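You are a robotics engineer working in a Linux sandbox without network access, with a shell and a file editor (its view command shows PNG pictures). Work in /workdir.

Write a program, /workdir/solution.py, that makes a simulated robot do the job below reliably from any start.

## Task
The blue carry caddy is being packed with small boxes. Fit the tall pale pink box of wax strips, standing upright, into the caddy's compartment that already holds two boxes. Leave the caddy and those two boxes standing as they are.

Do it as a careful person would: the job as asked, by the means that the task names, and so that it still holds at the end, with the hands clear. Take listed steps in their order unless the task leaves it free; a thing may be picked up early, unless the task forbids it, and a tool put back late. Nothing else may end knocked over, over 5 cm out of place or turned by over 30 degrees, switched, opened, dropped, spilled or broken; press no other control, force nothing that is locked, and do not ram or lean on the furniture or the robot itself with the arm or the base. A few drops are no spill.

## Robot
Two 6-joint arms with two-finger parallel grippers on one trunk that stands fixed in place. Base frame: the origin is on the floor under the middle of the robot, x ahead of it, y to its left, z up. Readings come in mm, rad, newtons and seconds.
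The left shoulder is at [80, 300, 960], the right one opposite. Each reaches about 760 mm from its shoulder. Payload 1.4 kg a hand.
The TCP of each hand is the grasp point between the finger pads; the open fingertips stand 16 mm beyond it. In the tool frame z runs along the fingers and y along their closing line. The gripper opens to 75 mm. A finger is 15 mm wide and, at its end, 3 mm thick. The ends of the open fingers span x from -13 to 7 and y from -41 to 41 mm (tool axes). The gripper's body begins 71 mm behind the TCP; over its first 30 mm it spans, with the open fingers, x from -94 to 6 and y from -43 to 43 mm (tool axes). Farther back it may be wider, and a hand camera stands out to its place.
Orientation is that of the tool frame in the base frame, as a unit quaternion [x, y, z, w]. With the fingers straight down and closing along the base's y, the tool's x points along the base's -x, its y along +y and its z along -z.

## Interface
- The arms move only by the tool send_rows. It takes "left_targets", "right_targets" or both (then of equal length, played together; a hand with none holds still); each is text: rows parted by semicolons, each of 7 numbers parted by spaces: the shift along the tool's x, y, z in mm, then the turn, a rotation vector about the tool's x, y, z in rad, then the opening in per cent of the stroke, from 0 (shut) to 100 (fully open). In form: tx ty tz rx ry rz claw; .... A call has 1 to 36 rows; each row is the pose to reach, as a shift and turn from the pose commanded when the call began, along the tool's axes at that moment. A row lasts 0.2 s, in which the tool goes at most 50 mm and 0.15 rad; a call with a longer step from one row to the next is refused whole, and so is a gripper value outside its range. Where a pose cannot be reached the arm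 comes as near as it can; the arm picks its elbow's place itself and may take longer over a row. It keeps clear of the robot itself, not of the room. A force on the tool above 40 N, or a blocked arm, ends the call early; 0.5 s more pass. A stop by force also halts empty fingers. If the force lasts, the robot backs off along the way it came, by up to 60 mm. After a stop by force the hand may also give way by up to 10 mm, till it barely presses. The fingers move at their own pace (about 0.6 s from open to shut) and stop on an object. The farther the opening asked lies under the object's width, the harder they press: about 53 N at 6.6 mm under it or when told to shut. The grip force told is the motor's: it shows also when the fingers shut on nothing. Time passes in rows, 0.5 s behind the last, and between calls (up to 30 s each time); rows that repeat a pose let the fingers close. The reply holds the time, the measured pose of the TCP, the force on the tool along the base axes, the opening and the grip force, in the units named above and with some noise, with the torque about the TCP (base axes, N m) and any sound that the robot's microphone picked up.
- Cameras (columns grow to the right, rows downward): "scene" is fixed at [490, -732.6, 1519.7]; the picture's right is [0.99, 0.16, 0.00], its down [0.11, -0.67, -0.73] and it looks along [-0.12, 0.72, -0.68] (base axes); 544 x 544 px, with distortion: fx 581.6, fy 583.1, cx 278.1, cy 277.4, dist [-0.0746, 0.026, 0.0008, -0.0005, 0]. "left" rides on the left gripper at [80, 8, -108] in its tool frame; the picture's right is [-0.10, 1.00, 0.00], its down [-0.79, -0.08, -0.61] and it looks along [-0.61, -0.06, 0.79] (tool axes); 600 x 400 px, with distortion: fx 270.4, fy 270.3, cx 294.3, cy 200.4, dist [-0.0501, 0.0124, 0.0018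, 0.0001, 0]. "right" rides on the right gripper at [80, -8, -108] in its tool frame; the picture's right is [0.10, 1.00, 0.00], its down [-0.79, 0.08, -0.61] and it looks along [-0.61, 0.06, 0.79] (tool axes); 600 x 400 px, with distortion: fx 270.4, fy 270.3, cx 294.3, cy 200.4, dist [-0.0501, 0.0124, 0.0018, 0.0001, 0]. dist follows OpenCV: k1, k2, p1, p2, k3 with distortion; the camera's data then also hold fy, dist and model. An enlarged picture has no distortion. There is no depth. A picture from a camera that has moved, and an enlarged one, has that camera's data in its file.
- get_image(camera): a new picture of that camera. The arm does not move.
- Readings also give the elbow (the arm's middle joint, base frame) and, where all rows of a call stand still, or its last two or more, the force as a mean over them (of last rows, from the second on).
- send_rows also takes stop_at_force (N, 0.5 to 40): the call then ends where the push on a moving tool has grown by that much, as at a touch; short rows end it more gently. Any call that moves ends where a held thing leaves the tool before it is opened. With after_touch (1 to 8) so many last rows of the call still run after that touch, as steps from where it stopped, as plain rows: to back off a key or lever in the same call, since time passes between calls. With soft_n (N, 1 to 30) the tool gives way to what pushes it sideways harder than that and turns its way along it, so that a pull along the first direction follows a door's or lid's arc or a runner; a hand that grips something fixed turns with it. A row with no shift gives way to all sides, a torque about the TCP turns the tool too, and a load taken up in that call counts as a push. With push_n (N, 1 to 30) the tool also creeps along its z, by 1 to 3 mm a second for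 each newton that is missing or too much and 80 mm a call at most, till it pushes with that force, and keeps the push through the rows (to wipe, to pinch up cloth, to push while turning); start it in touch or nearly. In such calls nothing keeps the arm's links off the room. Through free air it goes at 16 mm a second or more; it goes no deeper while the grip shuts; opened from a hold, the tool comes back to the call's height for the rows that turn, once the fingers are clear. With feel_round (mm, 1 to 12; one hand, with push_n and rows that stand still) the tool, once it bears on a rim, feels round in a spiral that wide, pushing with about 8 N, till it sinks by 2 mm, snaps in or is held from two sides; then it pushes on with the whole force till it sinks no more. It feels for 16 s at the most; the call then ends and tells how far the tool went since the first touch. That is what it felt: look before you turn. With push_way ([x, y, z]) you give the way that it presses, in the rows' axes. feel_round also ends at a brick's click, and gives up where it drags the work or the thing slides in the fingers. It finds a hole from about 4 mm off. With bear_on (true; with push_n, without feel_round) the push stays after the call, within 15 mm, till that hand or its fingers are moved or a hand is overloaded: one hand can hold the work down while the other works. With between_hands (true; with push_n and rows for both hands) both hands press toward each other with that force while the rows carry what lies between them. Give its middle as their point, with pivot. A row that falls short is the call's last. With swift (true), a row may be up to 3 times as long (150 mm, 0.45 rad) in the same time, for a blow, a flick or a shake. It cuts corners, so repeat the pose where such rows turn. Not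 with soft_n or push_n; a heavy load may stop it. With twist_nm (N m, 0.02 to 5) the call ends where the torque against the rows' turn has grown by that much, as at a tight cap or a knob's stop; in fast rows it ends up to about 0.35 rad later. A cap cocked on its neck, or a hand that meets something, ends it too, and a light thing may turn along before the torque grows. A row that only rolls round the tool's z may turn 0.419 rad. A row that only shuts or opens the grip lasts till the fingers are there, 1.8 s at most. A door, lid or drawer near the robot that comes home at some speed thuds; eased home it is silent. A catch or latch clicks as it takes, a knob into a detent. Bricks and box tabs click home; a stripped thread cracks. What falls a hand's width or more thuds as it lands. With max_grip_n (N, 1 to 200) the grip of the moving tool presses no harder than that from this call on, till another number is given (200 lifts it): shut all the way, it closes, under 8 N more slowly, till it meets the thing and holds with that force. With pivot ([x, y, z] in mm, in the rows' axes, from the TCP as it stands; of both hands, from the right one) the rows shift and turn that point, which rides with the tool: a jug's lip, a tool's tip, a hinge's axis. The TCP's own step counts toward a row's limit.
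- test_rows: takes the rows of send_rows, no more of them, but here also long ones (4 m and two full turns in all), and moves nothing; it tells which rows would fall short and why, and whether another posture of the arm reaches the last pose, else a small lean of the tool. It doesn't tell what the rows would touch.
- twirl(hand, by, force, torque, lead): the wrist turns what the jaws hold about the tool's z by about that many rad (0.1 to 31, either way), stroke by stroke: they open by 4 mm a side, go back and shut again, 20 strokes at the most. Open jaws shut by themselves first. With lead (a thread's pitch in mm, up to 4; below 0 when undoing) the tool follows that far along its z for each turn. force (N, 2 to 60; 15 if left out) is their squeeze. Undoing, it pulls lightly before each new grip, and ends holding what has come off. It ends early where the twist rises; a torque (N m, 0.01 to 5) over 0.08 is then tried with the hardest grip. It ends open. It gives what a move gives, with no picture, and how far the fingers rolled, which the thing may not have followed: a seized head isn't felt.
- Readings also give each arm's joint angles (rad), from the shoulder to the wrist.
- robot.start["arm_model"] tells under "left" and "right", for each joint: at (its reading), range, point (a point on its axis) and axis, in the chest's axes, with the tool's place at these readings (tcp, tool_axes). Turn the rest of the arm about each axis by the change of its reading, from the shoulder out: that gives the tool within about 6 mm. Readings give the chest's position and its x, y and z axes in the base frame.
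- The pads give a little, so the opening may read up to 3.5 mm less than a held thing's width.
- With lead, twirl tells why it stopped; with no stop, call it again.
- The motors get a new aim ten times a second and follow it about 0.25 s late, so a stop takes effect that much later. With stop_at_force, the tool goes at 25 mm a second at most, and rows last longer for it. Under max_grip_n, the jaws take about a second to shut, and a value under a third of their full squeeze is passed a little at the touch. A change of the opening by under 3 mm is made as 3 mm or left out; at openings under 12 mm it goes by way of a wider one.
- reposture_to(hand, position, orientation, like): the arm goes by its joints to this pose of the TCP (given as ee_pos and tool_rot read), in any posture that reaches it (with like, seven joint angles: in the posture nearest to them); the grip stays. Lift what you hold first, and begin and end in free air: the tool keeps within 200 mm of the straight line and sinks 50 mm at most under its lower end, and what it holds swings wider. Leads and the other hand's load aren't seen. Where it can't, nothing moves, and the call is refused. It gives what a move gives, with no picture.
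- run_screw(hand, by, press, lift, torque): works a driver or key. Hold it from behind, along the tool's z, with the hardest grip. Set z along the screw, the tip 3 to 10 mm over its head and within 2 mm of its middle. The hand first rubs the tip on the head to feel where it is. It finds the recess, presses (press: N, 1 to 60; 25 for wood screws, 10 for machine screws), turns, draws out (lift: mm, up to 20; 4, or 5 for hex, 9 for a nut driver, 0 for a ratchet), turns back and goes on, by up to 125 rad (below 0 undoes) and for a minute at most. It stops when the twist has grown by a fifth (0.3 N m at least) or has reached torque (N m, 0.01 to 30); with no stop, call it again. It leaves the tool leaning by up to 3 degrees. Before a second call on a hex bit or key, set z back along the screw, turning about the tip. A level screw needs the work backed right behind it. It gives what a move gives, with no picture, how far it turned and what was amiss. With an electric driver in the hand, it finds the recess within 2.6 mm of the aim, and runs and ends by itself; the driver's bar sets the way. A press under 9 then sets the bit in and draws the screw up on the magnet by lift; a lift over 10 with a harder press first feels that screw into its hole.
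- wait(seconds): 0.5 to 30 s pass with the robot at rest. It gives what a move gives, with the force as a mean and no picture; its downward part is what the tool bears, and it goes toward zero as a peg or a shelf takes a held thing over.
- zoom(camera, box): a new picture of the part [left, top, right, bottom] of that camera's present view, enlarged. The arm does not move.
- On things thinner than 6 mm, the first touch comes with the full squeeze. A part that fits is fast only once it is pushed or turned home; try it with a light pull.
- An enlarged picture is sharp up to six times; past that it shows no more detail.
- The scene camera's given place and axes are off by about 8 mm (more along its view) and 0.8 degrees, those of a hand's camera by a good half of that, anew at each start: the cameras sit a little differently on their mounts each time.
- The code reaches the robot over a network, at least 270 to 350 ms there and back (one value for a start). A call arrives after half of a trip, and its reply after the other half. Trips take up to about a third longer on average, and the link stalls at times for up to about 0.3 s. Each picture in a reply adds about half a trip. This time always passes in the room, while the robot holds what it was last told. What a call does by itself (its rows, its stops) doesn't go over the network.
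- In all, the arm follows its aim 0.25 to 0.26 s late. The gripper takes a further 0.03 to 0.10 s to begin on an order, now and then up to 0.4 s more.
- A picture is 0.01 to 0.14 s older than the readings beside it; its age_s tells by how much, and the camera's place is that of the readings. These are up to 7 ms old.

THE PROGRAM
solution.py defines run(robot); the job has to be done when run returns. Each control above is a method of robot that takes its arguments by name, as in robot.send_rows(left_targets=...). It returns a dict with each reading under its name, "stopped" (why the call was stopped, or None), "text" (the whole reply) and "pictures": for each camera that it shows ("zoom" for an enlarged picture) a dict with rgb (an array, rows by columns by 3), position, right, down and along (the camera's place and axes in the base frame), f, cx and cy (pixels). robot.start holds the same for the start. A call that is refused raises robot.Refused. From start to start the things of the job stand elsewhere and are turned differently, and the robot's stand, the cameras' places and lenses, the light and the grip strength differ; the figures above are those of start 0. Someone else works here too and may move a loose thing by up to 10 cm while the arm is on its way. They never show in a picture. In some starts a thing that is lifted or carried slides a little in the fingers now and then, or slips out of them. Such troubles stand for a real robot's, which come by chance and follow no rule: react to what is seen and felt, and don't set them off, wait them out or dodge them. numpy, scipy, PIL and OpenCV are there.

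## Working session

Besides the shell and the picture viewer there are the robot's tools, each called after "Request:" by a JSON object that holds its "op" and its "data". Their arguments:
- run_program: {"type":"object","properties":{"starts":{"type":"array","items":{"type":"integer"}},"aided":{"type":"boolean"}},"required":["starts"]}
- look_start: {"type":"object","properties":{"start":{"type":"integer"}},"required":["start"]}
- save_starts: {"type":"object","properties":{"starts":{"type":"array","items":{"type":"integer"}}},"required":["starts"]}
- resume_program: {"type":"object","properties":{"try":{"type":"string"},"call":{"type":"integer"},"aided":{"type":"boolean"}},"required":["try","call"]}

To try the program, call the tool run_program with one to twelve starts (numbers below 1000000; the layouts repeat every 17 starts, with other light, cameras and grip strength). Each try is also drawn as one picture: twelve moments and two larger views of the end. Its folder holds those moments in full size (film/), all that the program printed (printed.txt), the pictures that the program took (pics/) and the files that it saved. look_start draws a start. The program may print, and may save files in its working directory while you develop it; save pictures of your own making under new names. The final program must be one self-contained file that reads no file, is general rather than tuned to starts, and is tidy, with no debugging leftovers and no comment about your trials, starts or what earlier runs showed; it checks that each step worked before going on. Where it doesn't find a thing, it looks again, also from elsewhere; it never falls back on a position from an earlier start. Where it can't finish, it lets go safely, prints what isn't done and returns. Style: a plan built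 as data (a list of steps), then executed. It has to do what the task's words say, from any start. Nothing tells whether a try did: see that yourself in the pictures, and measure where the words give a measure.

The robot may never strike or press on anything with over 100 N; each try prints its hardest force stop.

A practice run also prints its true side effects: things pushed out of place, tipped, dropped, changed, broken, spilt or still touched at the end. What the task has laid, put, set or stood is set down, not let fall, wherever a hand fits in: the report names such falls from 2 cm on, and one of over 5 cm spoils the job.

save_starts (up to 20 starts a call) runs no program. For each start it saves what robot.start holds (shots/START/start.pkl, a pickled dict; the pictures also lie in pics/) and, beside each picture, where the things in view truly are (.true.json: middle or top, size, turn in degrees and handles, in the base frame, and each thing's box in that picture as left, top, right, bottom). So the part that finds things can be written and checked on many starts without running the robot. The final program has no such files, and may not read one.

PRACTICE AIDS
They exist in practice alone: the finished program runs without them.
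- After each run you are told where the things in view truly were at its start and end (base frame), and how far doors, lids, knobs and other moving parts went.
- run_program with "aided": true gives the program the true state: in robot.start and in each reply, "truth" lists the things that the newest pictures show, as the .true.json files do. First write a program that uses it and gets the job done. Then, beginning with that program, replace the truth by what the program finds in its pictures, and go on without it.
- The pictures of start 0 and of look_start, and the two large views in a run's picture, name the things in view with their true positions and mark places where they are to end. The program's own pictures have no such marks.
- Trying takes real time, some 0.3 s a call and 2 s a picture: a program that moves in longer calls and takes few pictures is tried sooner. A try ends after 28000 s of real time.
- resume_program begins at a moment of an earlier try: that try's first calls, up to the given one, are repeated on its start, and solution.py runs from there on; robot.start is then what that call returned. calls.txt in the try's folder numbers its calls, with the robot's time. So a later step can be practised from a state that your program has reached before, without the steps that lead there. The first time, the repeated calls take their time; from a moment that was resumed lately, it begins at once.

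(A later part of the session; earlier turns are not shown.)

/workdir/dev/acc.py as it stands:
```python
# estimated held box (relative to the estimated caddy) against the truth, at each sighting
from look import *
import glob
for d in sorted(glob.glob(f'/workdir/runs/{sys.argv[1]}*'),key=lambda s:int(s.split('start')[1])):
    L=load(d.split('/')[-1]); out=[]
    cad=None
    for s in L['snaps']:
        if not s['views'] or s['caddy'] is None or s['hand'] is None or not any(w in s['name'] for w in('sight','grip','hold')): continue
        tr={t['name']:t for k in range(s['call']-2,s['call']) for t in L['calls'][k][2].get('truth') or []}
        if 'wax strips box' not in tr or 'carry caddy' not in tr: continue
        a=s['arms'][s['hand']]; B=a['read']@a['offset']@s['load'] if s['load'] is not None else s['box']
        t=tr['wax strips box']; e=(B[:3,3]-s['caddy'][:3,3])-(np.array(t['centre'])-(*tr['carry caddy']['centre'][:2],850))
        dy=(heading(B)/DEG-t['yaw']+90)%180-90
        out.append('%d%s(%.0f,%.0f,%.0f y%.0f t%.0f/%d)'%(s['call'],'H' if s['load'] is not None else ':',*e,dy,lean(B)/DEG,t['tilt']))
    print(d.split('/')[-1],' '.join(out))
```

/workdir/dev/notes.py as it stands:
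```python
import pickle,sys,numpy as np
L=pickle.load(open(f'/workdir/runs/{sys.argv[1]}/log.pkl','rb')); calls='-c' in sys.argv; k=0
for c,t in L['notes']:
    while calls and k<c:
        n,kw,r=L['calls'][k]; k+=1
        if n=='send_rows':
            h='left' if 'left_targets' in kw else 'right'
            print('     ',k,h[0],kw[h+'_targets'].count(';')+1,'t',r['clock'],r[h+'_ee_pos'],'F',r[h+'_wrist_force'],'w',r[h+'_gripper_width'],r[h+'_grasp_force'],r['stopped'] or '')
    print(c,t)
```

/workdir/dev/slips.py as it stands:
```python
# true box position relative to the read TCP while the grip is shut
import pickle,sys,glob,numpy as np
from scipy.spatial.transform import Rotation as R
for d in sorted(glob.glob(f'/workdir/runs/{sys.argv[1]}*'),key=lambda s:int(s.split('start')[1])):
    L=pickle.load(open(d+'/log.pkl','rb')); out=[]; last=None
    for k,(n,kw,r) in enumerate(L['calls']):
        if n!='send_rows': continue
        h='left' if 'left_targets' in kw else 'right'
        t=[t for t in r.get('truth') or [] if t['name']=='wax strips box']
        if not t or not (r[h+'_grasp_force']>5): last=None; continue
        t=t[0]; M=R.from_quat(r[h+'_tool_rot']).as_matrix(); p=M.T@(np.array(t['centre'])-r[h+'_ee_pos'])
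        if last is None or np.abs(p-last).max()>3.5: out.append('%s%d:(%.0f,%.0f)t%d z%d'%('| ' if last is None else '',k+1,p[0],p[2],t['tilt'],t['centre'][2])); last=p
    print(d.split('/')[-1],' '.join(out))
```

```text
truly, at the end (base frame, mm): wax strips box middle [417.0, -71.0, 921.0], turned -179.0 degrees; cotton buds box middle [415.0, -180.0, 896.0], turned -90.0 degrees; spray bottle trigger middle [520.0, 537.0, 1075.0], turned to -0.0 degrees (shut 0.0, open 20.0); carry caddy middle [473.0, -70.0, 955.0], turned -90.0 degrees; spray bottle middle [520.0, 500.0, 985.0], turned -90.0 degrees; tumble dryer power button middle [312.0, -160.0, 760.0], slid to -0.0 (shut 0.0, open 2.0); washing machine start button middle [332.0, 375.0, 760.0], slid to -0.0 (shut 0.0, open 2.0); washing machine power button middle [332.0, 480.0, 760.0], slid to -0.0 (shut 0.0, open 2.0); cotton buds box middle [415.0, 40.0, 896.0], turned -90.0 degrees; contact lenses box middle [526.0, 210.0, 875.0], turned -90.0 degrees; tumble dryer program dial middle [304.0, -5.0, 776.0], turned to 0.0 degrees (shut 0.0, open 315.0); tumble dryer water tank middle [386.0, 178.0, 768.0], slid to 0.0 (shut 0.0, open 200.0); washing machine program dial middle [324.0, 635.0, 776.0], turned to 0.0 degrees (shut 0.0, open 315.0)
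truly, parts that move: washing machine start button slides from 0 (shut) to 2 (open) mm: -0 at the start, -0 to -0 on the way, -0 at the end; washing machine power button slides from 0 (shut) to 2 (open) mm: -0 at the start, -0 to -0 on the way, -0 at the end; tumble dryer start button slides from 0 (shut) to 2 (open) mm: -0 at the start, -0 to -0 on the way, -0 at the end; tumble dryer water tank slides from 0 (shut) to 200 (open) mm: 0 at the start, 0 to 0 on the way, 0 at the end; washing machine program dial turns from 0 (shut) to 315 (open) degrees: 0 at the start, 0 to 0 on the way, 0 at the end; spray bottle trigger turns from 0 (shut) to 20 (open) degrees: -0 at the start, -0 to -0 on the way, -0 at the end; tumble dryer power button slides from 0 (shut) to 2 (open) mm: -0 at the start, -0 to -0 on the way, -0 at the end; tumble dryer program dial turns from 0 (shut) to 315 (open) degrees: 0 at the start, 0 to 0 on the way, 0 at the end
Done: the box of wax strips stands between the two boxes in the caddy.

start 66: the program ran to its end; ended at 96 s after 52 calls; force stops 0; side effects: none; picture: runs/014_start66/film.png
truly, at the start (base frame, mm): wax strips box middle [444.0, 120.0, 917.0], turned 23.0 degrees; caddy top [571.0, -120.0, 854.0], turned -90.0 degrees; spray bottle middle [470.0, 450.0, 985.0], turned -90.0 degrees; cotton buds box middle [571.0, -230.0, 896.0], turned -90.0 degrees; tumble dryer water tank middle [336.0, 128.0, 768.0], slid to 0.0 (shut 0.0, open 200.0); carry caddy middle [630.0, -120.0, 955.0], turned -90.0 degrees; contact lenses box middle [683.0, 160.0, 875.0], turned -90.0 degrees; washing machine program dial middle [274.0, 585.0, 776.0], turned to 0.0 degrees (shut 0.0, open 315.0); cotton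 buds box middle [571.0, -10.0, 896.0], turned -90.0 degrees; squeegee middle [550.0, 700.0, 862.0], turned -90.0 degrees
truly, at the end (base frame, mm): wax strips box middle [579.0, -116.0, 921.0], turned 0.0 degrees; caddy top [571.0, -120.0, 854.0], turned -90.0 degrees; spray bottle trigger middle [470.0, 487.0, 1075.0], turned to -0.0 degrees (shut 0.0, open 20.0); spray bottle middle [470.0, 450.0, 985.0], turned -90.0 degrees; washing machine start button middle [282.0, 325.0, 760.0], slid to -0.0 (shut 0.0, open 2.0); washing machine power button middle [282.0, 430.0, 760.0], slid to -0.0 (shut 0.0, open 2.0); tumble dryer power button middle [262.0, -210.0, 760.0], slid to -0.0 (shut 0.0, open 2.0); tumble dryer start button middle [262.0, -315.0, 760.0], slid to -0.0 (shut 0.0, open 2.0); tumble dryer program dial middle [254.0, -55.0, 776.0], turned to 0.0 degrees (shut 0.0, open 315.0); cotton buds box middle [571.0, -230.0, 896.0], turned -90.0 degrees; washing machine program dial middle [274.0, 585.0, 776.0], turned to 0.0 degrees (shut 0.0, open 315.0); tumble dryer water tank middle [336.0, 128.0, 768.0], slid to 0.0 (shut 0.0, open 200.0); carry caddy middle [630.0, -120.0, 955.0], turned -90.0 degrees; cotton buds box middle [571.0, -10.0, 896.0], turned -90.0 degrees
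truly, parts that move: tumble dryer water tank slides from 0 (shut) to 200 (open) mm: 0 at the start, 0 to 0 on the way, 0 at the end; washing machine program dial turns from 0 (shut) to 315 (open) degrees: 0 at the start, 0 to 0 on the way, 0 at the end; tumble dryer start button slides from 0 (shut) to 2 (open) mm: -0 at the start, -0 to -0 on the way, -0 at the end; tumble dryer power button slides from 0 (shut) to 2 (open) mm: -0 at the start, -0 to -0 on the way, -0 at the end; tumble dryer program dial turns from 0 (shut) to 315 (open) degrees: 0 at the start, 0 to 0 on the way, 0 at the end; spray bottle trigger turns from 0 (shut) to 20 (open) degrees: -0 at the start, -0 to -0 on the way, -0 at the end; washing machine power button slides from 0 (shut) to 2 (open) mm: -0 at the start, -0 to -0 on the way, -0 at the end; washing machine start button slides from 0 (shut) to 2 (open) mm: -0 at the start, -0 to -0 on the way, -0 at the end
Done: the box of wax strips stands between the two boxes in the caddy.

start 67: the program ran to its end; ended at 100 s after 53 calls; force stops 0; side effects: none; picture: runs/014_start67/film.png
truly, at the start (base frame, mm): wax strips box middle [453.0, 171.0, 917.0], turned 159.0 degrees; caddy top [413.0, -120.0, 854.0], turned -90.0 degrees; spray bottle middle [470.0, 450.0, 985.0], turned -90.0 degrees; cotton buds box middle [413.0, -230.0, 896.0], turned -90.0 degrees; contact lenses box middle [525.0, 160.0, 875.0], turned -90.0 degrees; tumble dryer water tank middle [336.0, 128.0, 768.0], slid to 0.0 (shut 0.0, open 200.0); tumble dryer power button middle [262.0, -210.0, 760.0], slid to -0.0 (shut 0.0, open 2.0); spray bottle trigger middle [470.0, 487.0, 1075.0], turned to -0.0 degrees (shut 0.0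, open 20.0); carry caddy middle [472.0, -120.0, 955.0], turned -90.0 degrees; cotton buds box middle [413.0, -10.0, 896.0], turned -90.0 degrees; tumble dryer program dial middle [254.0, -55.0, 776.0], turned to 0.0 degrees (shut 0.0, open 315.0); squeegee middle [550.0, 700.0, 862.0], turned -90.0 degrees
truly, at the end (base frame, mm): wax strips box middle [415.0, -124.0, 921.0], turned 160.0 degrees; spray bottle trigger middle [470.0, 487.0, 1075.0], turned to -0.0 degrees (shut 0.0, open 20.0); cotton buds box middle [413.0, -230.0, 896.0], turned -90.0 degrees; spray bottle middle [470.0, 450.0, 985.0], turned -90.0 degrees; carry caddy middle [472.0, -120.0, 955.0], turned -90.0 degrees; cotton buds box middle [413.0, -10.0, 896.0], turned -90.0 degrees; washing machine power button middle [282.0, 430.0, 760.0], slid to -0.0 (shut 0.0, open 2.0); washing machine start button middle [282.0, 325.0, 760.0], slid to -0.0 (shut 0.0, open 2.0); tumble dryer start button middle [262.0, -315.0, 760.0], slid to -0.0 (shut 0.0, open 2.0); tumble dryer program dial middle [254.0, -55.0, 776.0], turned to 0.0 degrees (shut 0.0, open 315.0); washing machine program dial middle [274.0, 585.0, 776.0], turned to 0.0 degrees (shut 0.0, open 315.0); contact lenses box middle [525.0, 160.0, 875.0], turned -90.0 degrees; tumble dryer water tank middle [336.0, 128.0, 768.0], slid to 0.0 (shut 0.0, open 200.0)
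truly, parts that move: tumble dryer water tank slides from 0 (shut) to 200 (open) mm: 0 at the start, 0 to 0 on the way, 0 at the end; tumble dryer power button slides from 0 (shut) to 2 (open) mm: -0 at the start, -0 to -0 on the way, -0 at the end; spray bottle trigger turns from 0 (shut) to 20 (open) degrees: -0 at the start, -0 to -0 on the way, -0 at the end; tumble dryer program dial turns from 0 (shut) to 315 (open) degrees: 0 at the start, 0 to 0 on the way, 0 at the end; tumble dryer start button slides from 0 (shut) to 2 (open) mm: -0 at the start, -0 to -0 on the way, -0 at the end; washing machine power button slides from 0 (shut) to 2 (open) mm: -0 at the start, -0 to -0 on the way, -0 at the end; washing machine program dial turns from 0 (shut) to 315 (open) degrees: 0 at the start, 0 to 0 on the way, 0 at the end; washing machine start button slides from 0 (shut) to 2 (open) mm: -0 at the start, -0 to -0 on the way, -0 at the end
Done: the box of wax strips stands between the two boxes in the caddy.

start 68: the program ran to its end; ended at 93 s after 49 calls; force stops 0; side effects: none; picture: runs/014_start68/film.png
truly, at the start (base frame, mm): wax strips box middle [411.0, 9.0, 917.0], turned 164.0 degrees; caddy top [541.0, -201.0, 854.0], turned -90.0 degrees; tumble dryer start button middle [312.0, -315.0, 760.0], slid to -0.0 (shut 0.0, open 2.0); washing machine start button middle [332.0, 325.0, 760.0], slid to -0.0 (shut 0.0, open 2.0); tumble dryer power button middle [312.0, -210.0, 760.0], slid to -0.0 (shut 0.0, open 2.0); washing machine power button middle [332.0, 430.0, 760.0], slid to -0.0 (shut 0.0, open 2.0); spray bottle middle [520.0, 450.0, 985.0], turned -90.0 degrees; tumble dryer water tank middle [386.0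, 128.0, 768.0], slid to 0.0 (shut 0.0, open 200.0); cotton buds box middle [541.0, -311.0, 896.0], turned -90.0 degrees; tumble dryer program dial middle [304.0, -55.0, 776.0], turned to 0.0 degrees (shut 0.0, open 315.0); carry caddy middle [600.0, -201.0, 955.0], turned -90.0 degrees; washing machine program dial middle [324.0, 585.0, 776.0], turned to 0.0 degrees (shut 0.0, open 315.0); cotton buds box middle [541.0, -91.0, 896.0], turned -90.0 degrees; contact lenses box middle [653.0, 79.0, 875.0], turned -90.0 degrees
truly, at the end (base frame, mm): wax strips box middle [544.0, -201.0, 921.0], turned -180.0 degrees; caddy top [542.0, -201.0, 854.0], turned -90.0 degrees; spray bottle trigger middle [520.0, 487.0, 1075.0], turned to -0.0 degrees (shut 0.0, open 20.0); spray bottle middle [520.0, 450.0, 985.0], turned -90.0 degrees; washing machine start button middle [332.0, 325.0, 760.0], slid to -0.0 (shut 0.0, open 2.0); washing machine power button middle [332.0, 430.0, 760.0], slid to -0.0 (shut 0.0, open 2.0); tumble dryer power button middle [312.0, -210.0, 760.0], slid to -0.0 (shut 0.0, open 2.0); cotton buds box middle [542.0, -311.0, 896.0], turned -90.0 degrees; tumble dryer start button middle [312.0, -315.0, 760.0], slid to -0.0 (shut 0.0, open 2.0); cotton buds box middle [542.0, -91.0, 896.0], turned -90.0 degrees; tumble dryer program dial middle [304.0, -55.0, 776.0], turned to 0.0 degrees (shut 0.0, open 315.0); carry caddy middle [600.0, -201.0, 955.0], turned -90.0 degrees; washing machine program dial middle [324.0, 585.0, 776.0], turned to 0.0 degrees (shut 0.0, open 315.0); tumble dryer water tank middle [386.0, 128.0, 768.0], slid to 0.0 (shut 0.0, open 200.0)
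truly, parts that move: tumble dryer start button slides from 0 (shut) to 2 (open) mm: -0 at the start, -0 to -0 on the way, -0 at the end; washing machine start button slides from 0 (shut) to 2 (open) mm: -0 at the start, -0 to -0 on the way, -0 at the end; tumble dryer power button slides from 0 (shut) to 2 (open) mm: -0 at the start, -0 to -0 on the way, -0 at the end; washing machine power button slides from 0 (shut) to 2 (open) mm: -0 at the start, -0 to -0 on the way, -0 at the end; tumble dryer water tank slides from 0 (shut) to 200 (open) mm: 0 at the start, 0 to 0 on the way, 0 at the end; tumble dryer program dial turns from 0 (shut) to 315 (open) degrees: 0 at the start, 0 to 0 on the way, 0 at the end; washing machine program dial turns from 0 (shut) to 315 (open) degrees: 0 at the start, 0 to 0 on the way, 0 at the end; spray bottle trigger turns from 0 (shut) to 20 (open) degrees: -0 at the start, -0 to -0 on the way, -0 at the end
Done: the box of wax strips stands between the two boxes in the caddy.

start 69: the program ran to its end; ended at 92 s after 49 calls; force stops 0; side effects: none; picture: runs/014_start69/film.png
truly, at the start (base frame, mm): wax strips box middle [418.0, 120.0, 917.0], turned 69.0 degrees; tumble dryer start button middle [262.0, -315.0, 760.0], slid to -0.0 (shut 0.0, open 2.0); tumble dryer power button middle [262.0, -210.0, 760.0], slid to -0.0 (shut 0.0, open 2.0); washing machine start button middle [282.0, 325.0, 760.0], slid to -0.0 (shut 0.0, open 2.0); spray bottle middle [470.0, 450.0, 985.0], turned -90.0 degrees; tumble dryer water tank middle [336.0, 128.0, 768.0], slid to 0.0 (shut 0.0, open 200.0); cotton buds box middle [534.0, -230.0, 896.0], turned -90.0 degrees; tumble dryer program dial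 middle [254.0, -55.0, 776.0], turned to 0.0 degrees (shut 0.0, open 315.0); spray bottle trigger middle [470.0, 487.0, 1075.0], turned to -0.0 degrees (shut 0.0, open 20.0); contact lenses box middle [646.0, 160.0, 875.0], turned -90.0 degrees; cotton buds box middle [534.0, -10.0, 896.0], turned -90.0 degrees; carry caddy middle [593.0, -120.0, 955.0], turned -90.0 degrees
truly, at the end (base frame, mm): wax strips box middle [535.0, -115.0, 921.0], turned 19.0 degrees; spray bottle trigger middle [470.0, 487.0, 1075.0], turned to -0.0 degrees (shut 0.0, open 20.0); spray bottle middle [470.0, 450.0, 985.0], turned -90.0 degrees; cotton buds box middle [534.0, -230.0, 896.0], turned -90.0 degrees; washing machine start button middle [282.0, 325.0, 760.0], slid to -0.0 (shut 0.0, open 2.0); washing machine power button middle [282.0, 430.0, 760.0], slid to -0.0 (shut 0.0, open 2.0); tumble dryer power button middle [262.0, -210.0, 760.0], slid to -0.0 (shut 0.0, open 2.0); tumble dryer start button middle [262.0, -315.0, 760.0], slid to -0.0 (shut 0.0, open 2.0); tumble dryer program dial middle [254.0, -55.0, 776.0], turned to 0.0 degrees (shut 0.0, open 315.0); washing machine program dial middle [274.0, 585.0, 776.0], turned to 0.0 degrees (shut 0.0, open 315.0); carry caddy middle [592.0, -120.0, 955.0], turned -90.0 degrees; cotton buds box middle [534.0, -10.0, 896.0], turned -90.0 degrees; tumble dryer water tank middle [336.0, 128.0, 768.0], slid to 0.0 (shut 0.0, open 200.0)
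truly, parts that move: tumble dryer start button slides from 0 (shut) to 2 (open) mm: -0 at the start, -0 to -0 on the way, -0 at the end; tumble dryer power button slides from 0 (shut) to 2 (open) mm: -0 at the start, -0 to -0 on the way, -0 at the end; washing machine start button slides from 0 (shut) to 2 (open) mm: -0 at the start, -0 to -0 on the way, -0 at the end; tumble dryer water tank slides from 0 (shut) to 200 (open) mm: 0 at the start, 0 to 0 on the way, 0 at the end; tumble dryer program dial turns from 0 (shut) to 315 (open) degrees: 0 at the start, 0 to 0 on the way, 0 at the end; spray bottle trigger turns from 0 (shut) to 20 (open) degrees: -0 at the start, -0 to -0 on the way, -0 at the end; washing machine power button slides from 0 (shut) to 2 (open) mm: -0 at the start, -0 to -0 on the way, -0 at the end; washing machine program dial turns from 0 (shut) to 315 (open) degrees: 0 at the start, 0 to 0 on the way, 0 at the end
Done: the box of wax strips stands between the two boxes in the caddy.

start 70: the program ran to its end; ended at 87 s after 48 calls; force stops 0; side effects: none; picture: runs/014_start70/film.png
truly, at the start (base frame, mm): wax strips box middle [411.0, 75.0, 917.0], turned 26.0 degrees; washing machine start button middle [382.0, 275.0, 760.0], slid to -0.0 (shut 0.0, open 2.0); tumble dryer power button middle [362.0, -260.0, 760.0], slid to -0.0 (shut 0.0, open 2.0); washing machine power button middle [382.0, 380.0, 760.0], slid to -0.0 (shut 0.0, open 2.0); tumble dryer start button middle [362.0, -365.0, 760.0], slid to -0.0 (shut 0.0, open 2.0); cotton buds box middle [503.0, -280.0, 896.0], turned -90.0 degrees; spray bottle middle [570.0, 400.0, 985.0], turned -90.0 degrees; tumble dryer program dial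 middle [354.0, -105.0, 776.0], turned to 0.0 degrees (shut 0.0, open 315.0); tumble dryer water tank middle [436.0, 78.0, 768.0], slid to 0.0 (shut 0.0, open 200.0); washing machine program dial middle [374.0, 535.0, 776.0], turned to 0.0 degrees (shut 0.0, open 315.0); carry caddy middle [562.0, -170.0, 955.0], turned -90.0 degrees; contact lenses box middle [615.0, 110.0, 875.0], turned -90.0 degrees; cotton buds box middle [503.0, -60.0, 896.0], turned -90.0 degrees; washing machine soap drawer middle [465.0, 716.0, 770.0], slid to 0.0 (shut 0.0, open 200.0); squeegee middle [650.0, 650.0, 862.0], turned -90.0 degrees
truly, at the end (base frame, mm): wax strips box middle [510.0, -168.0, 921.0], turned -1.0 degrees; spray bottle trigger middle [570.0, 437.0, 1075.0], turned to -0.0 degrees (shut 0.0, open 20.0); cotton buds box middle [504.0, -280.0, 896.0], turned -90.0 degrees; spray bottle middle [570.0, 400.0, 985.0], turned -90.0 degrees; tumble dryer power button middle [362.0, -260.0, 760.0], slid to -0.0 (shut 0.0, open 2.0); carry caddy middle [562.0, -170.0, 955.0], turned -90.0 degrees; washing machine power button middle [382.0, 380.0, 760.0], slid to -0.0 (shut 0.0, open 2.0); cotton buds box middle [504.0, -60.0, 896.0], turned -90.0 degrees; tumble dryer program dial middle [354.0, -105.0, 776.0], turned to 0.0 degrees (shut 0.0, open 315.0); washing machine start button middle [382.0, 275.0, 760.0], slid to -0.0 (shut 0.0, open 2.0); washing machine program dial middle [374.0, 535.0, 776.0], turned to 0.0 degrees (shut 0.0, open 315.0); tumble dryer start button middle [362.0, -365.0, 760.0], slid to -0.0 (shut 0.0, open 2.0)
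truly, parts that move: washing machine start button slides from 0 (shut) to 2 (open) mm: -0 at the start, -0 to -0 on the way, -0 at the end; tumble dryer power button slides from 0 (shut) to 2 (open) mm: -0 at the start, -0 to -0 on the way, -0 at the end; washing machine power button slides from 0 (shut) to 2 (open) mm: -0 at the start, -0 to -0 on the way, -0 at the end; tumble dryer start button slides from 0 (shut) to 2 (open) mm: -0 at the start, -0 to -0 on the way, -0 at the end; tumble dryer program dial turns from 0 (shut) to 315 (open) degrees: 0 at the start, 0 to 0 on the way, 0 at the end; tumble dryer water tank slides from 0 (shut) to 200 (open) mm: 0 at the start, 0 to 0 on the way, 0 at the end; washing machine program dial turns from 0 (shut) to 315 (open) degrees: 0 at the start, 0 to 0 on the way, 0 at the end; washing machine soap drawer slides from 0 (shut) to 200 (open) mm: 0 at the start, 0 to 0 on the way, 0 at the end
Done: the box of wax strips stands between the two boxes in the caddy.
```

```bash
cd /workdir/dev; python slips.py 014; python acc.py 014; python notes.py 014_start63 | head -120
```

```text
014_start59 | 24:(9,17)t0 z918 30:(9,14)t3 z1072
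014_start60 | 26:(20,10)t0 z918 29:(37,22)t1 z1044 32:(38,27)t0 z1073
014_start61 | 27:(13,25)t1 z918 33:(17,26)t4 z948 | 59:(18,21)t0 z918 62:(36,32)t1 z1047 65:(37,35)t5 z1075
014_start62 | 26:(-4,22)t0 z918 | 61:(24,12)t0 z918 70:(28,12)t1 z1076 77:(28,12)t2 z944
014_start63 | 26:(37,12)t0 z918 29:(60,37)t18 z1031 | 64:(43,7)t0 z918 67:(68,41)t30 z1026 72:(68,46)t7 z1078 | 101:(37,11)t0 z918 104:(69,47)t25 z1018 112:(66,51)t1 z1066 | 138:(42,8)t0 z918 144:(46,13)t3 z1079
014_start64 | 24:(40,3)t0 z918 30:(39,2)t2 z1067
014_start65 | 26:(24,15)t0 z918 32:(25,21)t4 z1077
014_start66 | 27:(33,25)t1 z918 33:(32,23)t3 z1064
014_start67 | 27:(28,13)t0 z918 33:(33,16)t2 z1064
014_start68 | 25:(16,18)t0 z918 31:(24,19)t6 z1058
014_start69 | 24:(27,22)t0 z918 30:(23,22)t3 z1072
014_start70 | 24:(24,30)t1 z918 30:(21,30)t1 z1071
014_start59 17:(0,-1,0 y-0 t0/0) 20:(-0,1,0 y0 t0/0) 23:(-0,2,0 y2 t0/0) 26H(-0,1,-3 y-0 t2/0) 29H(2,4,-2 y0 t2/1) 32H(2,0,-1 y-1 t2/3) 35H(2,-2,-2 y0 t1/1) 38H(1,-1,-1 y0 t1/0)
014_start60 19:(1,-4,0 y1 t0/0) 22:(1,-7,0 y1 t0/0) 25:(1,-7,0 y1 t0/0) 28H(1,-6,-1 y2 t0/0) 31H(0,-1,-1 y2 t2/1) 34H(-1,-0,-1 y0 t0/0) 37H(-1,-0,-1 y1 t2/3) 41H(0,-1,-1 y0 t2/2)
014_start61 19:(-4,1,0 y-0 t0/0) 22:(-3,0,0 y-1 t0/0) 25:(-1,-1,0 y-1 t0/0) 29H(0,-2,-2 y-1 t3/1) 32H(1,-1,-3 y-1 t1/3) 35H(1,-1,-1 y-1 t2/4) 52:(-4,3,0 y0 t0/0) 55:(-3,2,0 y-1 t0/0) 58:(-2,0,0 y0 t0/0) 61H(-1,2,-3 y-0 t1/0) 64H(-1,-0,-2 y1 t2/1) 67H(1,0,-1 y0 t5/5) 70H(1,-1,-1 y1 t5/4) 73H(3,-0,0 y1 t1/2)
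014_start62 19:(-2,-0,0 y1 t0/0) 22:(-3,-2,0 y1 t0/0) 25:(-2,-2,0 y2 t0/0) 28H(-2,-2,-2 y1 t1/0) 31H(-1,-2,-1 y1 t1/1) 34H(-2,0,-2 y1 t1/0) 51:(-3,-2,0 y0 t0/0) 55:(-3,-3,0 y0 t0/0) 59:(-2,-4,0 y2 t0/0) 63H(-2,-4,-1 y3 t0/0) 66H(-3,-5,-2 y3 t1/1) 69H(2,-2,-1 y1 t1/1) 73H(4,-2,-1 y1 t1/1) 76H(5,-2,1 y0 t1/1)
014_start63 19:(5,1,0 y-1 t0/0) 22:(4,1,0 y-1 t0/0) 25:(4,0,0 y-1 t0/0) 28H(5,3,-2 y-1 t0/0) 31H(6,4,-1 y-2 t19/18) 33H(6,3,-1 y-1 t19/18) 36H(5,4,-3 y-2 t0/1) 39H(6,5,-4 y-2 t1/2) 56:(5,1,0 y-1 t0/0) 59:(5,1,0 y-1 t0/0) 62:(4,2,0 y2 t0/0) 66H(5,5,-3 y-1 t0/0) 69H(5,2,-2 y-1 t30/30) 71H(5,2,-3 y-1 t30/30) 74H(4,3,-4 y-1 t7/7) 77H(5,4,-4 y-1 t0/1) 94:(4,1,0 y-1 t0/0) 97:(4,-0,0 y-2 t0/0) 100:(4,-0,0 y-2 t0/0) 103H(5,2,-2 y-2 t0/0) 106H(5,2,-4 y-1 t24/25) 108H(5,2,-4 y-1 t24/25) 111H(4,3,-4 y-1 t4/4) 114H(5,4,-4 y-1 t1/1) 131:(4,1,0 y-1 t0/0) 134:(4,0,0 y-1 t0/0) 137:(4,0,0 y-1 t0/0) 140H(5,1,-1 y-2 t0/0) 143H(5,2,-3 y-2 t2/2) 146H(1,3,-4 y-2 t3/3) 149H(1,2,-3 y-2 t1/0) 153H(2,1,-2 y-2 t0/1)
014_start64 17:(4,-1,0 y1 t0/0) 20:(4,-2,0 y1 t0/0) 23:(3,-3,0 y1 t0/0) 26H(3,-3,2 y1 t0/0) 29H(4,-4,2 y1 t0/1) 32H(-1,1,-2 y0 t1/2) 36H(0,-0,-1 y0 t1/1) 39H(1,-1,-1 y0 t1/1)
014_start65 19:(4,-1,0 y0 t0/0) 22:(4,-2,0 y-1 t0/0) 25:(4,-2,0 y-1 t0/0) 28H(4,0,-2 y-1 t0/0) 31H(5,1,-4 y-1 t0/0) 34H(1,5,-6 y-2 t4/4) 37H(1,5,-6 y-3 t0/1) 40H(1,3,-6 y-2 t1/1)
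014_start66 17:(2,-1,0 y1 t0/0) 20:(3,-1,0 y1 t0/0) 23:(2,-3,0 y2 t0/0) 29H(1,-2,0 y1 t1/1) 32H(1,-0,-1 y0 t1/0) 35H(0,1,-2 y0 t2/3) 38H(1,-2,-2 y1 t3/1) 42H(2,0,-1 y0 t3/4)
014_start67 19:(2,-1,0 y-1 t0/0) 22:(2,-1,0 y-1 t0/0) 26:(1,-2,0 y-1 t0/0) 29H(2,-1,-0 y-0 t1/0) 32H(1,-2,1 y0 t0/1) 35H(0,1,-0 y-1 t2/2) 38H(3,1,1 y-1 t1/1) 41H(5,1,-9 y-2 t1/1)
014_start68 17:(-0,-3,0 y0 t0/0) 21:(-0,-3,0 y-0 t0/0) 24:(-0,-3,0 y-1 t0/0) 27H(0,-3,-1 y-0 t0/0) 30H(-1,-2,-2 y-1 t1/1) 33H(0,-0,-4 y-1 t5/6) 36H(0,-0,-3 y-1 t1/2) 39H(1,-0,-3 y-0 t1/1)
014_start69 17:(-4,-1,0 y1 t0/0) 20:(-4,-1,0 y1 t0/0) 23:(-4,-1,0 y1 t0/0) 26H(-4,-1,-1 y-0 t1/0) 29H(-3,-2,-3 y-0 t3/0) 32H(-2,-3,-8 y2 t4/3) 36H(-1,-3,-7 y1 t1/2) 39H(1,-2,-6 y1 t1/0)
014_start70 17:(-0,-1,0 y1 t0/0) 20:(-0,-1,0 y0 t0/0) 23:(-1,-2,0 y2 t0/0) 26H(-1,-1,0 y0 t1/1) 29H(0,-1,-1 y1 t1/1) 32H(-0,0,-3 y-1 t0/1) 35H(-0,-2,-2 y1 t1/1) 38H(-0,-2,-1 y1 t1/1)
4 -- raise the hands cpu 0.4
9 caddy 0.84
9 box 0.76 (0.33 0.43 0.00)
9 -- find the caddy and the box cpu 4.5
13 slot 94.42 -59.00 (-106.00 110.00) (0.87 237)
13 -- find the gap between the packed boxes cpu 5.5
13 plan 0.66 True left 60.00 35.00
13 -- choose a hand and a grasp cpu 5.9
15 -- make room cpu 5.9
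16 -- open the hand cpu 5.9
17 -- go before the box cpu 5.9
19 scene (0.92 234) (0.68 273) [-0.2 -0.   0.1  0.1  0.1  0. ]
19 sight box 0.28 (0.84 107) (0.88 407) [ 1.6 -0.1 -0.   0.   0.   0. ] [ 1.6 -0.1 -6.1 -1.8  0.4 -0.1]
19 -- sight the box cpu 7.3
20 -- come closer cpu 7.3
22 scene (0.94 213) (0.68 273) [-0.2 -0.1  0.1  0.   0.   0. ]
22 sight box 0.31 (0.71 131) (0.81 341) [ 0.  -0.7  0.   0.  -0.   0.1] [ 0.8  2.1 -1.2  0.6  0.1 -0. ]
22 -- sight the box from close by cpu 8.7
23 -- straddle the box cpu 8.7
25 scene (0.96 190) (0.68 273) [-0.1  0.  -0.   0.   0.   0. ]
25 sight box 0.31 (0.76 77) (0.70 219) [ 0.2 -0.4  0.   0.  -0.  -0.2] [ 0.   0.7 -1.4  0.3  0.1 -0.1]
25 -- sight the box between the fingers cpu 10.0
25 -- centre on the box cpu 10.0
26 -- grip the box cpu 10.0
28 scene (0.96 172) (0.69 272) [-0.2 -0.3  0.2  0.   0.   0. ]
28 load (0.76 55) [ 2.4  0.   0.7  0.  -0.2  0. ] [-0.25  0.   32.38] [1.3 0.1 2.3 0.  3.9 0. ] -0.63
28 caddy (0.75 252) [-0.3 -0.3 -0.  -0.  -0.   0. ] [ 0.4  1.2  0.9 -0.   0.2 -0.3]
28 -- check the grip cpu 10.3
28 bring 0 0.50 0.50
29 -- lift the box cpu 10.4
31 scene (0.91 173) (0.68 273) [-0.2 -0.1  0.1  0.   0.   0. ]
31 load (0.94 76) [ 20.4   0.   23.    0.  -18.8   0. ] [10.7   0.   61.43] [-1.6 -0.4  0.   0.4 -1.6  0. ] -19.40
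31 caddy (0.90 181) [ 0.3  1.2  0.  -0.   0.  -0.2] [ 0.6  0.6 -2.2 -0.2 -0.5 -0.1]
31 -- keep hold of the box cpu 10.7
31 -- turn back cpu 10.7
33 scene (0.89 172) (0.67 273) [-0.1 -0.   0.   0.  -0.   0. ]
33 load (0.89 77) [-0.3  0.   0.3  0.  -0.   0. ] [10.3   0.   61.47] [-0.6 -0.6  0.8  0.6 -0.   0.1] -19.43
33 caddy (0.89 182) [ 0.4  0.3  0.  -0.   0.  -0. ] [0.1 0.3 0.2 0.  0.  0. ]
33 -- sight the box in the hand cpu 11.1
33 bring 0 0.50 0.50
34 -- lift it clear cpu 11.2
36 scene (0.94 173) (0.68 274) [-0.4  0.2 -0.   0.  -0.   0.1]
36 load (0.98 75) [ 1.8  0.  -1.   0.   0.5  0. ] [11.78  0.   61.96] [ 0.2 -0.  -0.   0.   0.2  0. ] -18.90
36 caddy (0.82 210) [-0.1  0.6 -0.  -0.   0.   0. ] [ 2.6 -1.9  2.3  0.3 -0.2 -0.3]
36 -- sight the box in the hand cpu 11.5
36 bring 0 0.50 0.50
37 -- carry it across cpu 11.6
39 scene (0.91 175) (0.68 274) [-0.2  0.2  0.1  0.1 -0.   0. ]
39 load (0.90 75) [-0.1  0.   0.1  0.  -0.1  0. ] [11.68  0.   61.97] [-0.2 -0.2  0.4  0.1  0.1  0.2] -18.95
39 caddy (0.87 211) [ 0.6  0.1  0.  -0.   0.   0. ] [ 0.3 -0.6 -0.8 -0.1 -0.  -0.4]
39 -- sight it again cpu 12.0
39 bring 0 0.50 0.50
40 -- lower the box cpu 12.0
42 down [ 6.1 -2.9 -4.  -0.8 -1.3 -0.2]
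42 -- set it down cpu 12.0
43 -- let go cpu 12.0
45 -- withdraw cpu 12.0
51 caddy 0.82
51 box 0.81 (0.40 0.42 0.00)
51 -- find the caddy and the box cpu 16.2
51 -- find the gap between the packed boxes cpu 16.2
51 plan 0.52 True left 65.00 31.00
51 -- choose a hand and a grasp cpu 16.6
52 -- make room cpu 16.6
53 -- open the hand cpu 16.6
54 -- go before the box cpu 16.6
56 scene (0.93 234) (0.68 273) [ 0.1  0.2 -0.1  0.1  0.  -0. ]
56 sight box 0.24 (0.87 97) (0.88 379) [ 0.9 -2.2 -0.   0.   0.   0.5] [-3.5 -1.3 -2.6 -1.9  0.8  0.5]
56 -- sight the box cpu 18.0
57 -- come closer cpu 18.0
59 scene (0.93 210) (0.68 273) [ 0.1  0.  -0.1  0.   0.  -0. ]
59 sight box 0.26 (0.83 117) (0.82 325) [-0.4 -0.8 -0.   0.  -0.   0.9] [ 0.1  1.8 -1.5  0.2  0.4  0. ]
59 -- sight the box from close by cpu 19.5
60 -- straddle the box cpu 19.5
62 scene (0.95 190) (0.68 273) [ 0.3  0.1 -0.1  0.   0.1 -0. ]
62 sight box 0.31 (0.80 141) (0.71 234) [-0.3  0.3 -0.   0.  -0.   2.5] [-1.5 -0.1  0.5  0.7  0.2  0. ]
62 -- sight the box between the fingers cpu 20.9
63 -- centre on the box cpu 20.9
64 -- grip the box cpu 20.9
66 scene (0.98 169) (0.68 272) [-0.5 -0.3  0.1  0.   0.1  0.1]
66 load (0.97 53) [ 3.4  0.  -1.1  0.  -0.   0. ] [ 5.59  0.   37.92] [ 3.4 -0.3  2.8  0.3 -2.1 -0.3] -0.17
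66 caddy (0.74 265) [-1.8 -0.2  0.  -0.  -0.   0.1] [ 1.8  1.4  0.1  0.3  0.1 -0.5]
66 -- check the grip cpu 21.3
66 bring 0 0.50 0.50
67 -- lift the box cpu 21.3
69 scene (0.96 184) (0.67 273) [-0.2  0.  -0.   0.   0.   0. ]
69 load (0.93 76) [ 19.1   0.   32.5   0.  -30.7   0. ] [21.71  0.   67.43] [-0.2 -0.3  1.1  0.3 -1.8  0.4] -30.83
69 caddy (0.93 148) [ 1.3  1.6  0.  -0.   0.  -0.1] [ 0.2 -0.8 -4.5 -0.4 -1.   0.3]
69 -- keep hold of the box cpu 21.7
69 -- turn back cpu 21.7
71 scene (0.96 178) (0.68 273) [-0.1  0.1 -0.1  0.   0.   0. ]
71 load (0.90 76) [-0.   0.  -0.1  0.  -0.1  0. ] [21.8   0.   67.32] [ 0.1 -0.2  0.   0.2  0.1  0.3] -30.89
71 caddy (0.92 148) [ 0.1 -0.3  0.  -0.  -0.   0. ] [ 0.2 -0.1 -0.7 -0.1 -0.1 -0.1]
71 -- sight the box in the hand cpu 22.0
71 bring -4 -2.99 0.30
72 -- lift it clear cpu 22.1
74 scene (0.93 177) (0.68 273) [-0.4  0.1  0.   0.   0.   0.1]
74 load (0.99 74) [ 3.4  0.   4.2  0.  -1.9  0. ] [24.66  0.   71.95] [ 0.4 -0.3 -0.1  0.3  0.3  0.1] -32.81
74 caddy (0.82 216) [ 0.   0.8 -0.  -0.   0.   0. ] [ 3.9 -2.2  2.9  0.3 -0.1 -0.4]
74 -- sight the box in the hand cpu 22.5
74 bring -1 0.29 0.45
75 -- carry it across cpu 22.5
77 scene (0.92 175) (0.67 274) [-0.3  0.2 -0.2  0.1 -0.   0.1]
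77 load (0.98 74) [ 0.   0.  -0.3  0.  -0.   0. ] [24.92  0.   71.7 ] [ 0.3  0.3 -0.3 -0.2  0.2  0.2] -32.86
77 caddy (0.87 235) [ 0.6  0.5 -0.  -0.   0.  -0.1] [ 0.9 -1.6  2.4 -0.2  0.  -0.4]
77 -- sight it again cpu 22.9
77 bring 0 0.50 0.50
78 -- lower the box cpu 22.9
80 down [ 0.1 -1.3 -3.6 -0.3 -0.5 -0.3]
80 -- set it down cpu 22.9
81 -- let go cpu 22.9
83 -- withdraw cpu 22.9
89 caddy 0.83
89 box 0.81 (0.39 0.42 0.00)
89 -- find the caddy and the box cpu 26.6
89 -- find the gap between the packed boxes cpu 26.6
89 plan 0.57 True left 60.00 35.00
89 -- choose a hand and a grasp cpu 27.0
90 -- make room cpu 27.0
91 -- open the hand cpu 27.0Exception ignored on flushing sys.stdout:
BrokenPipeError: [Errno 32] Broken pipe
```

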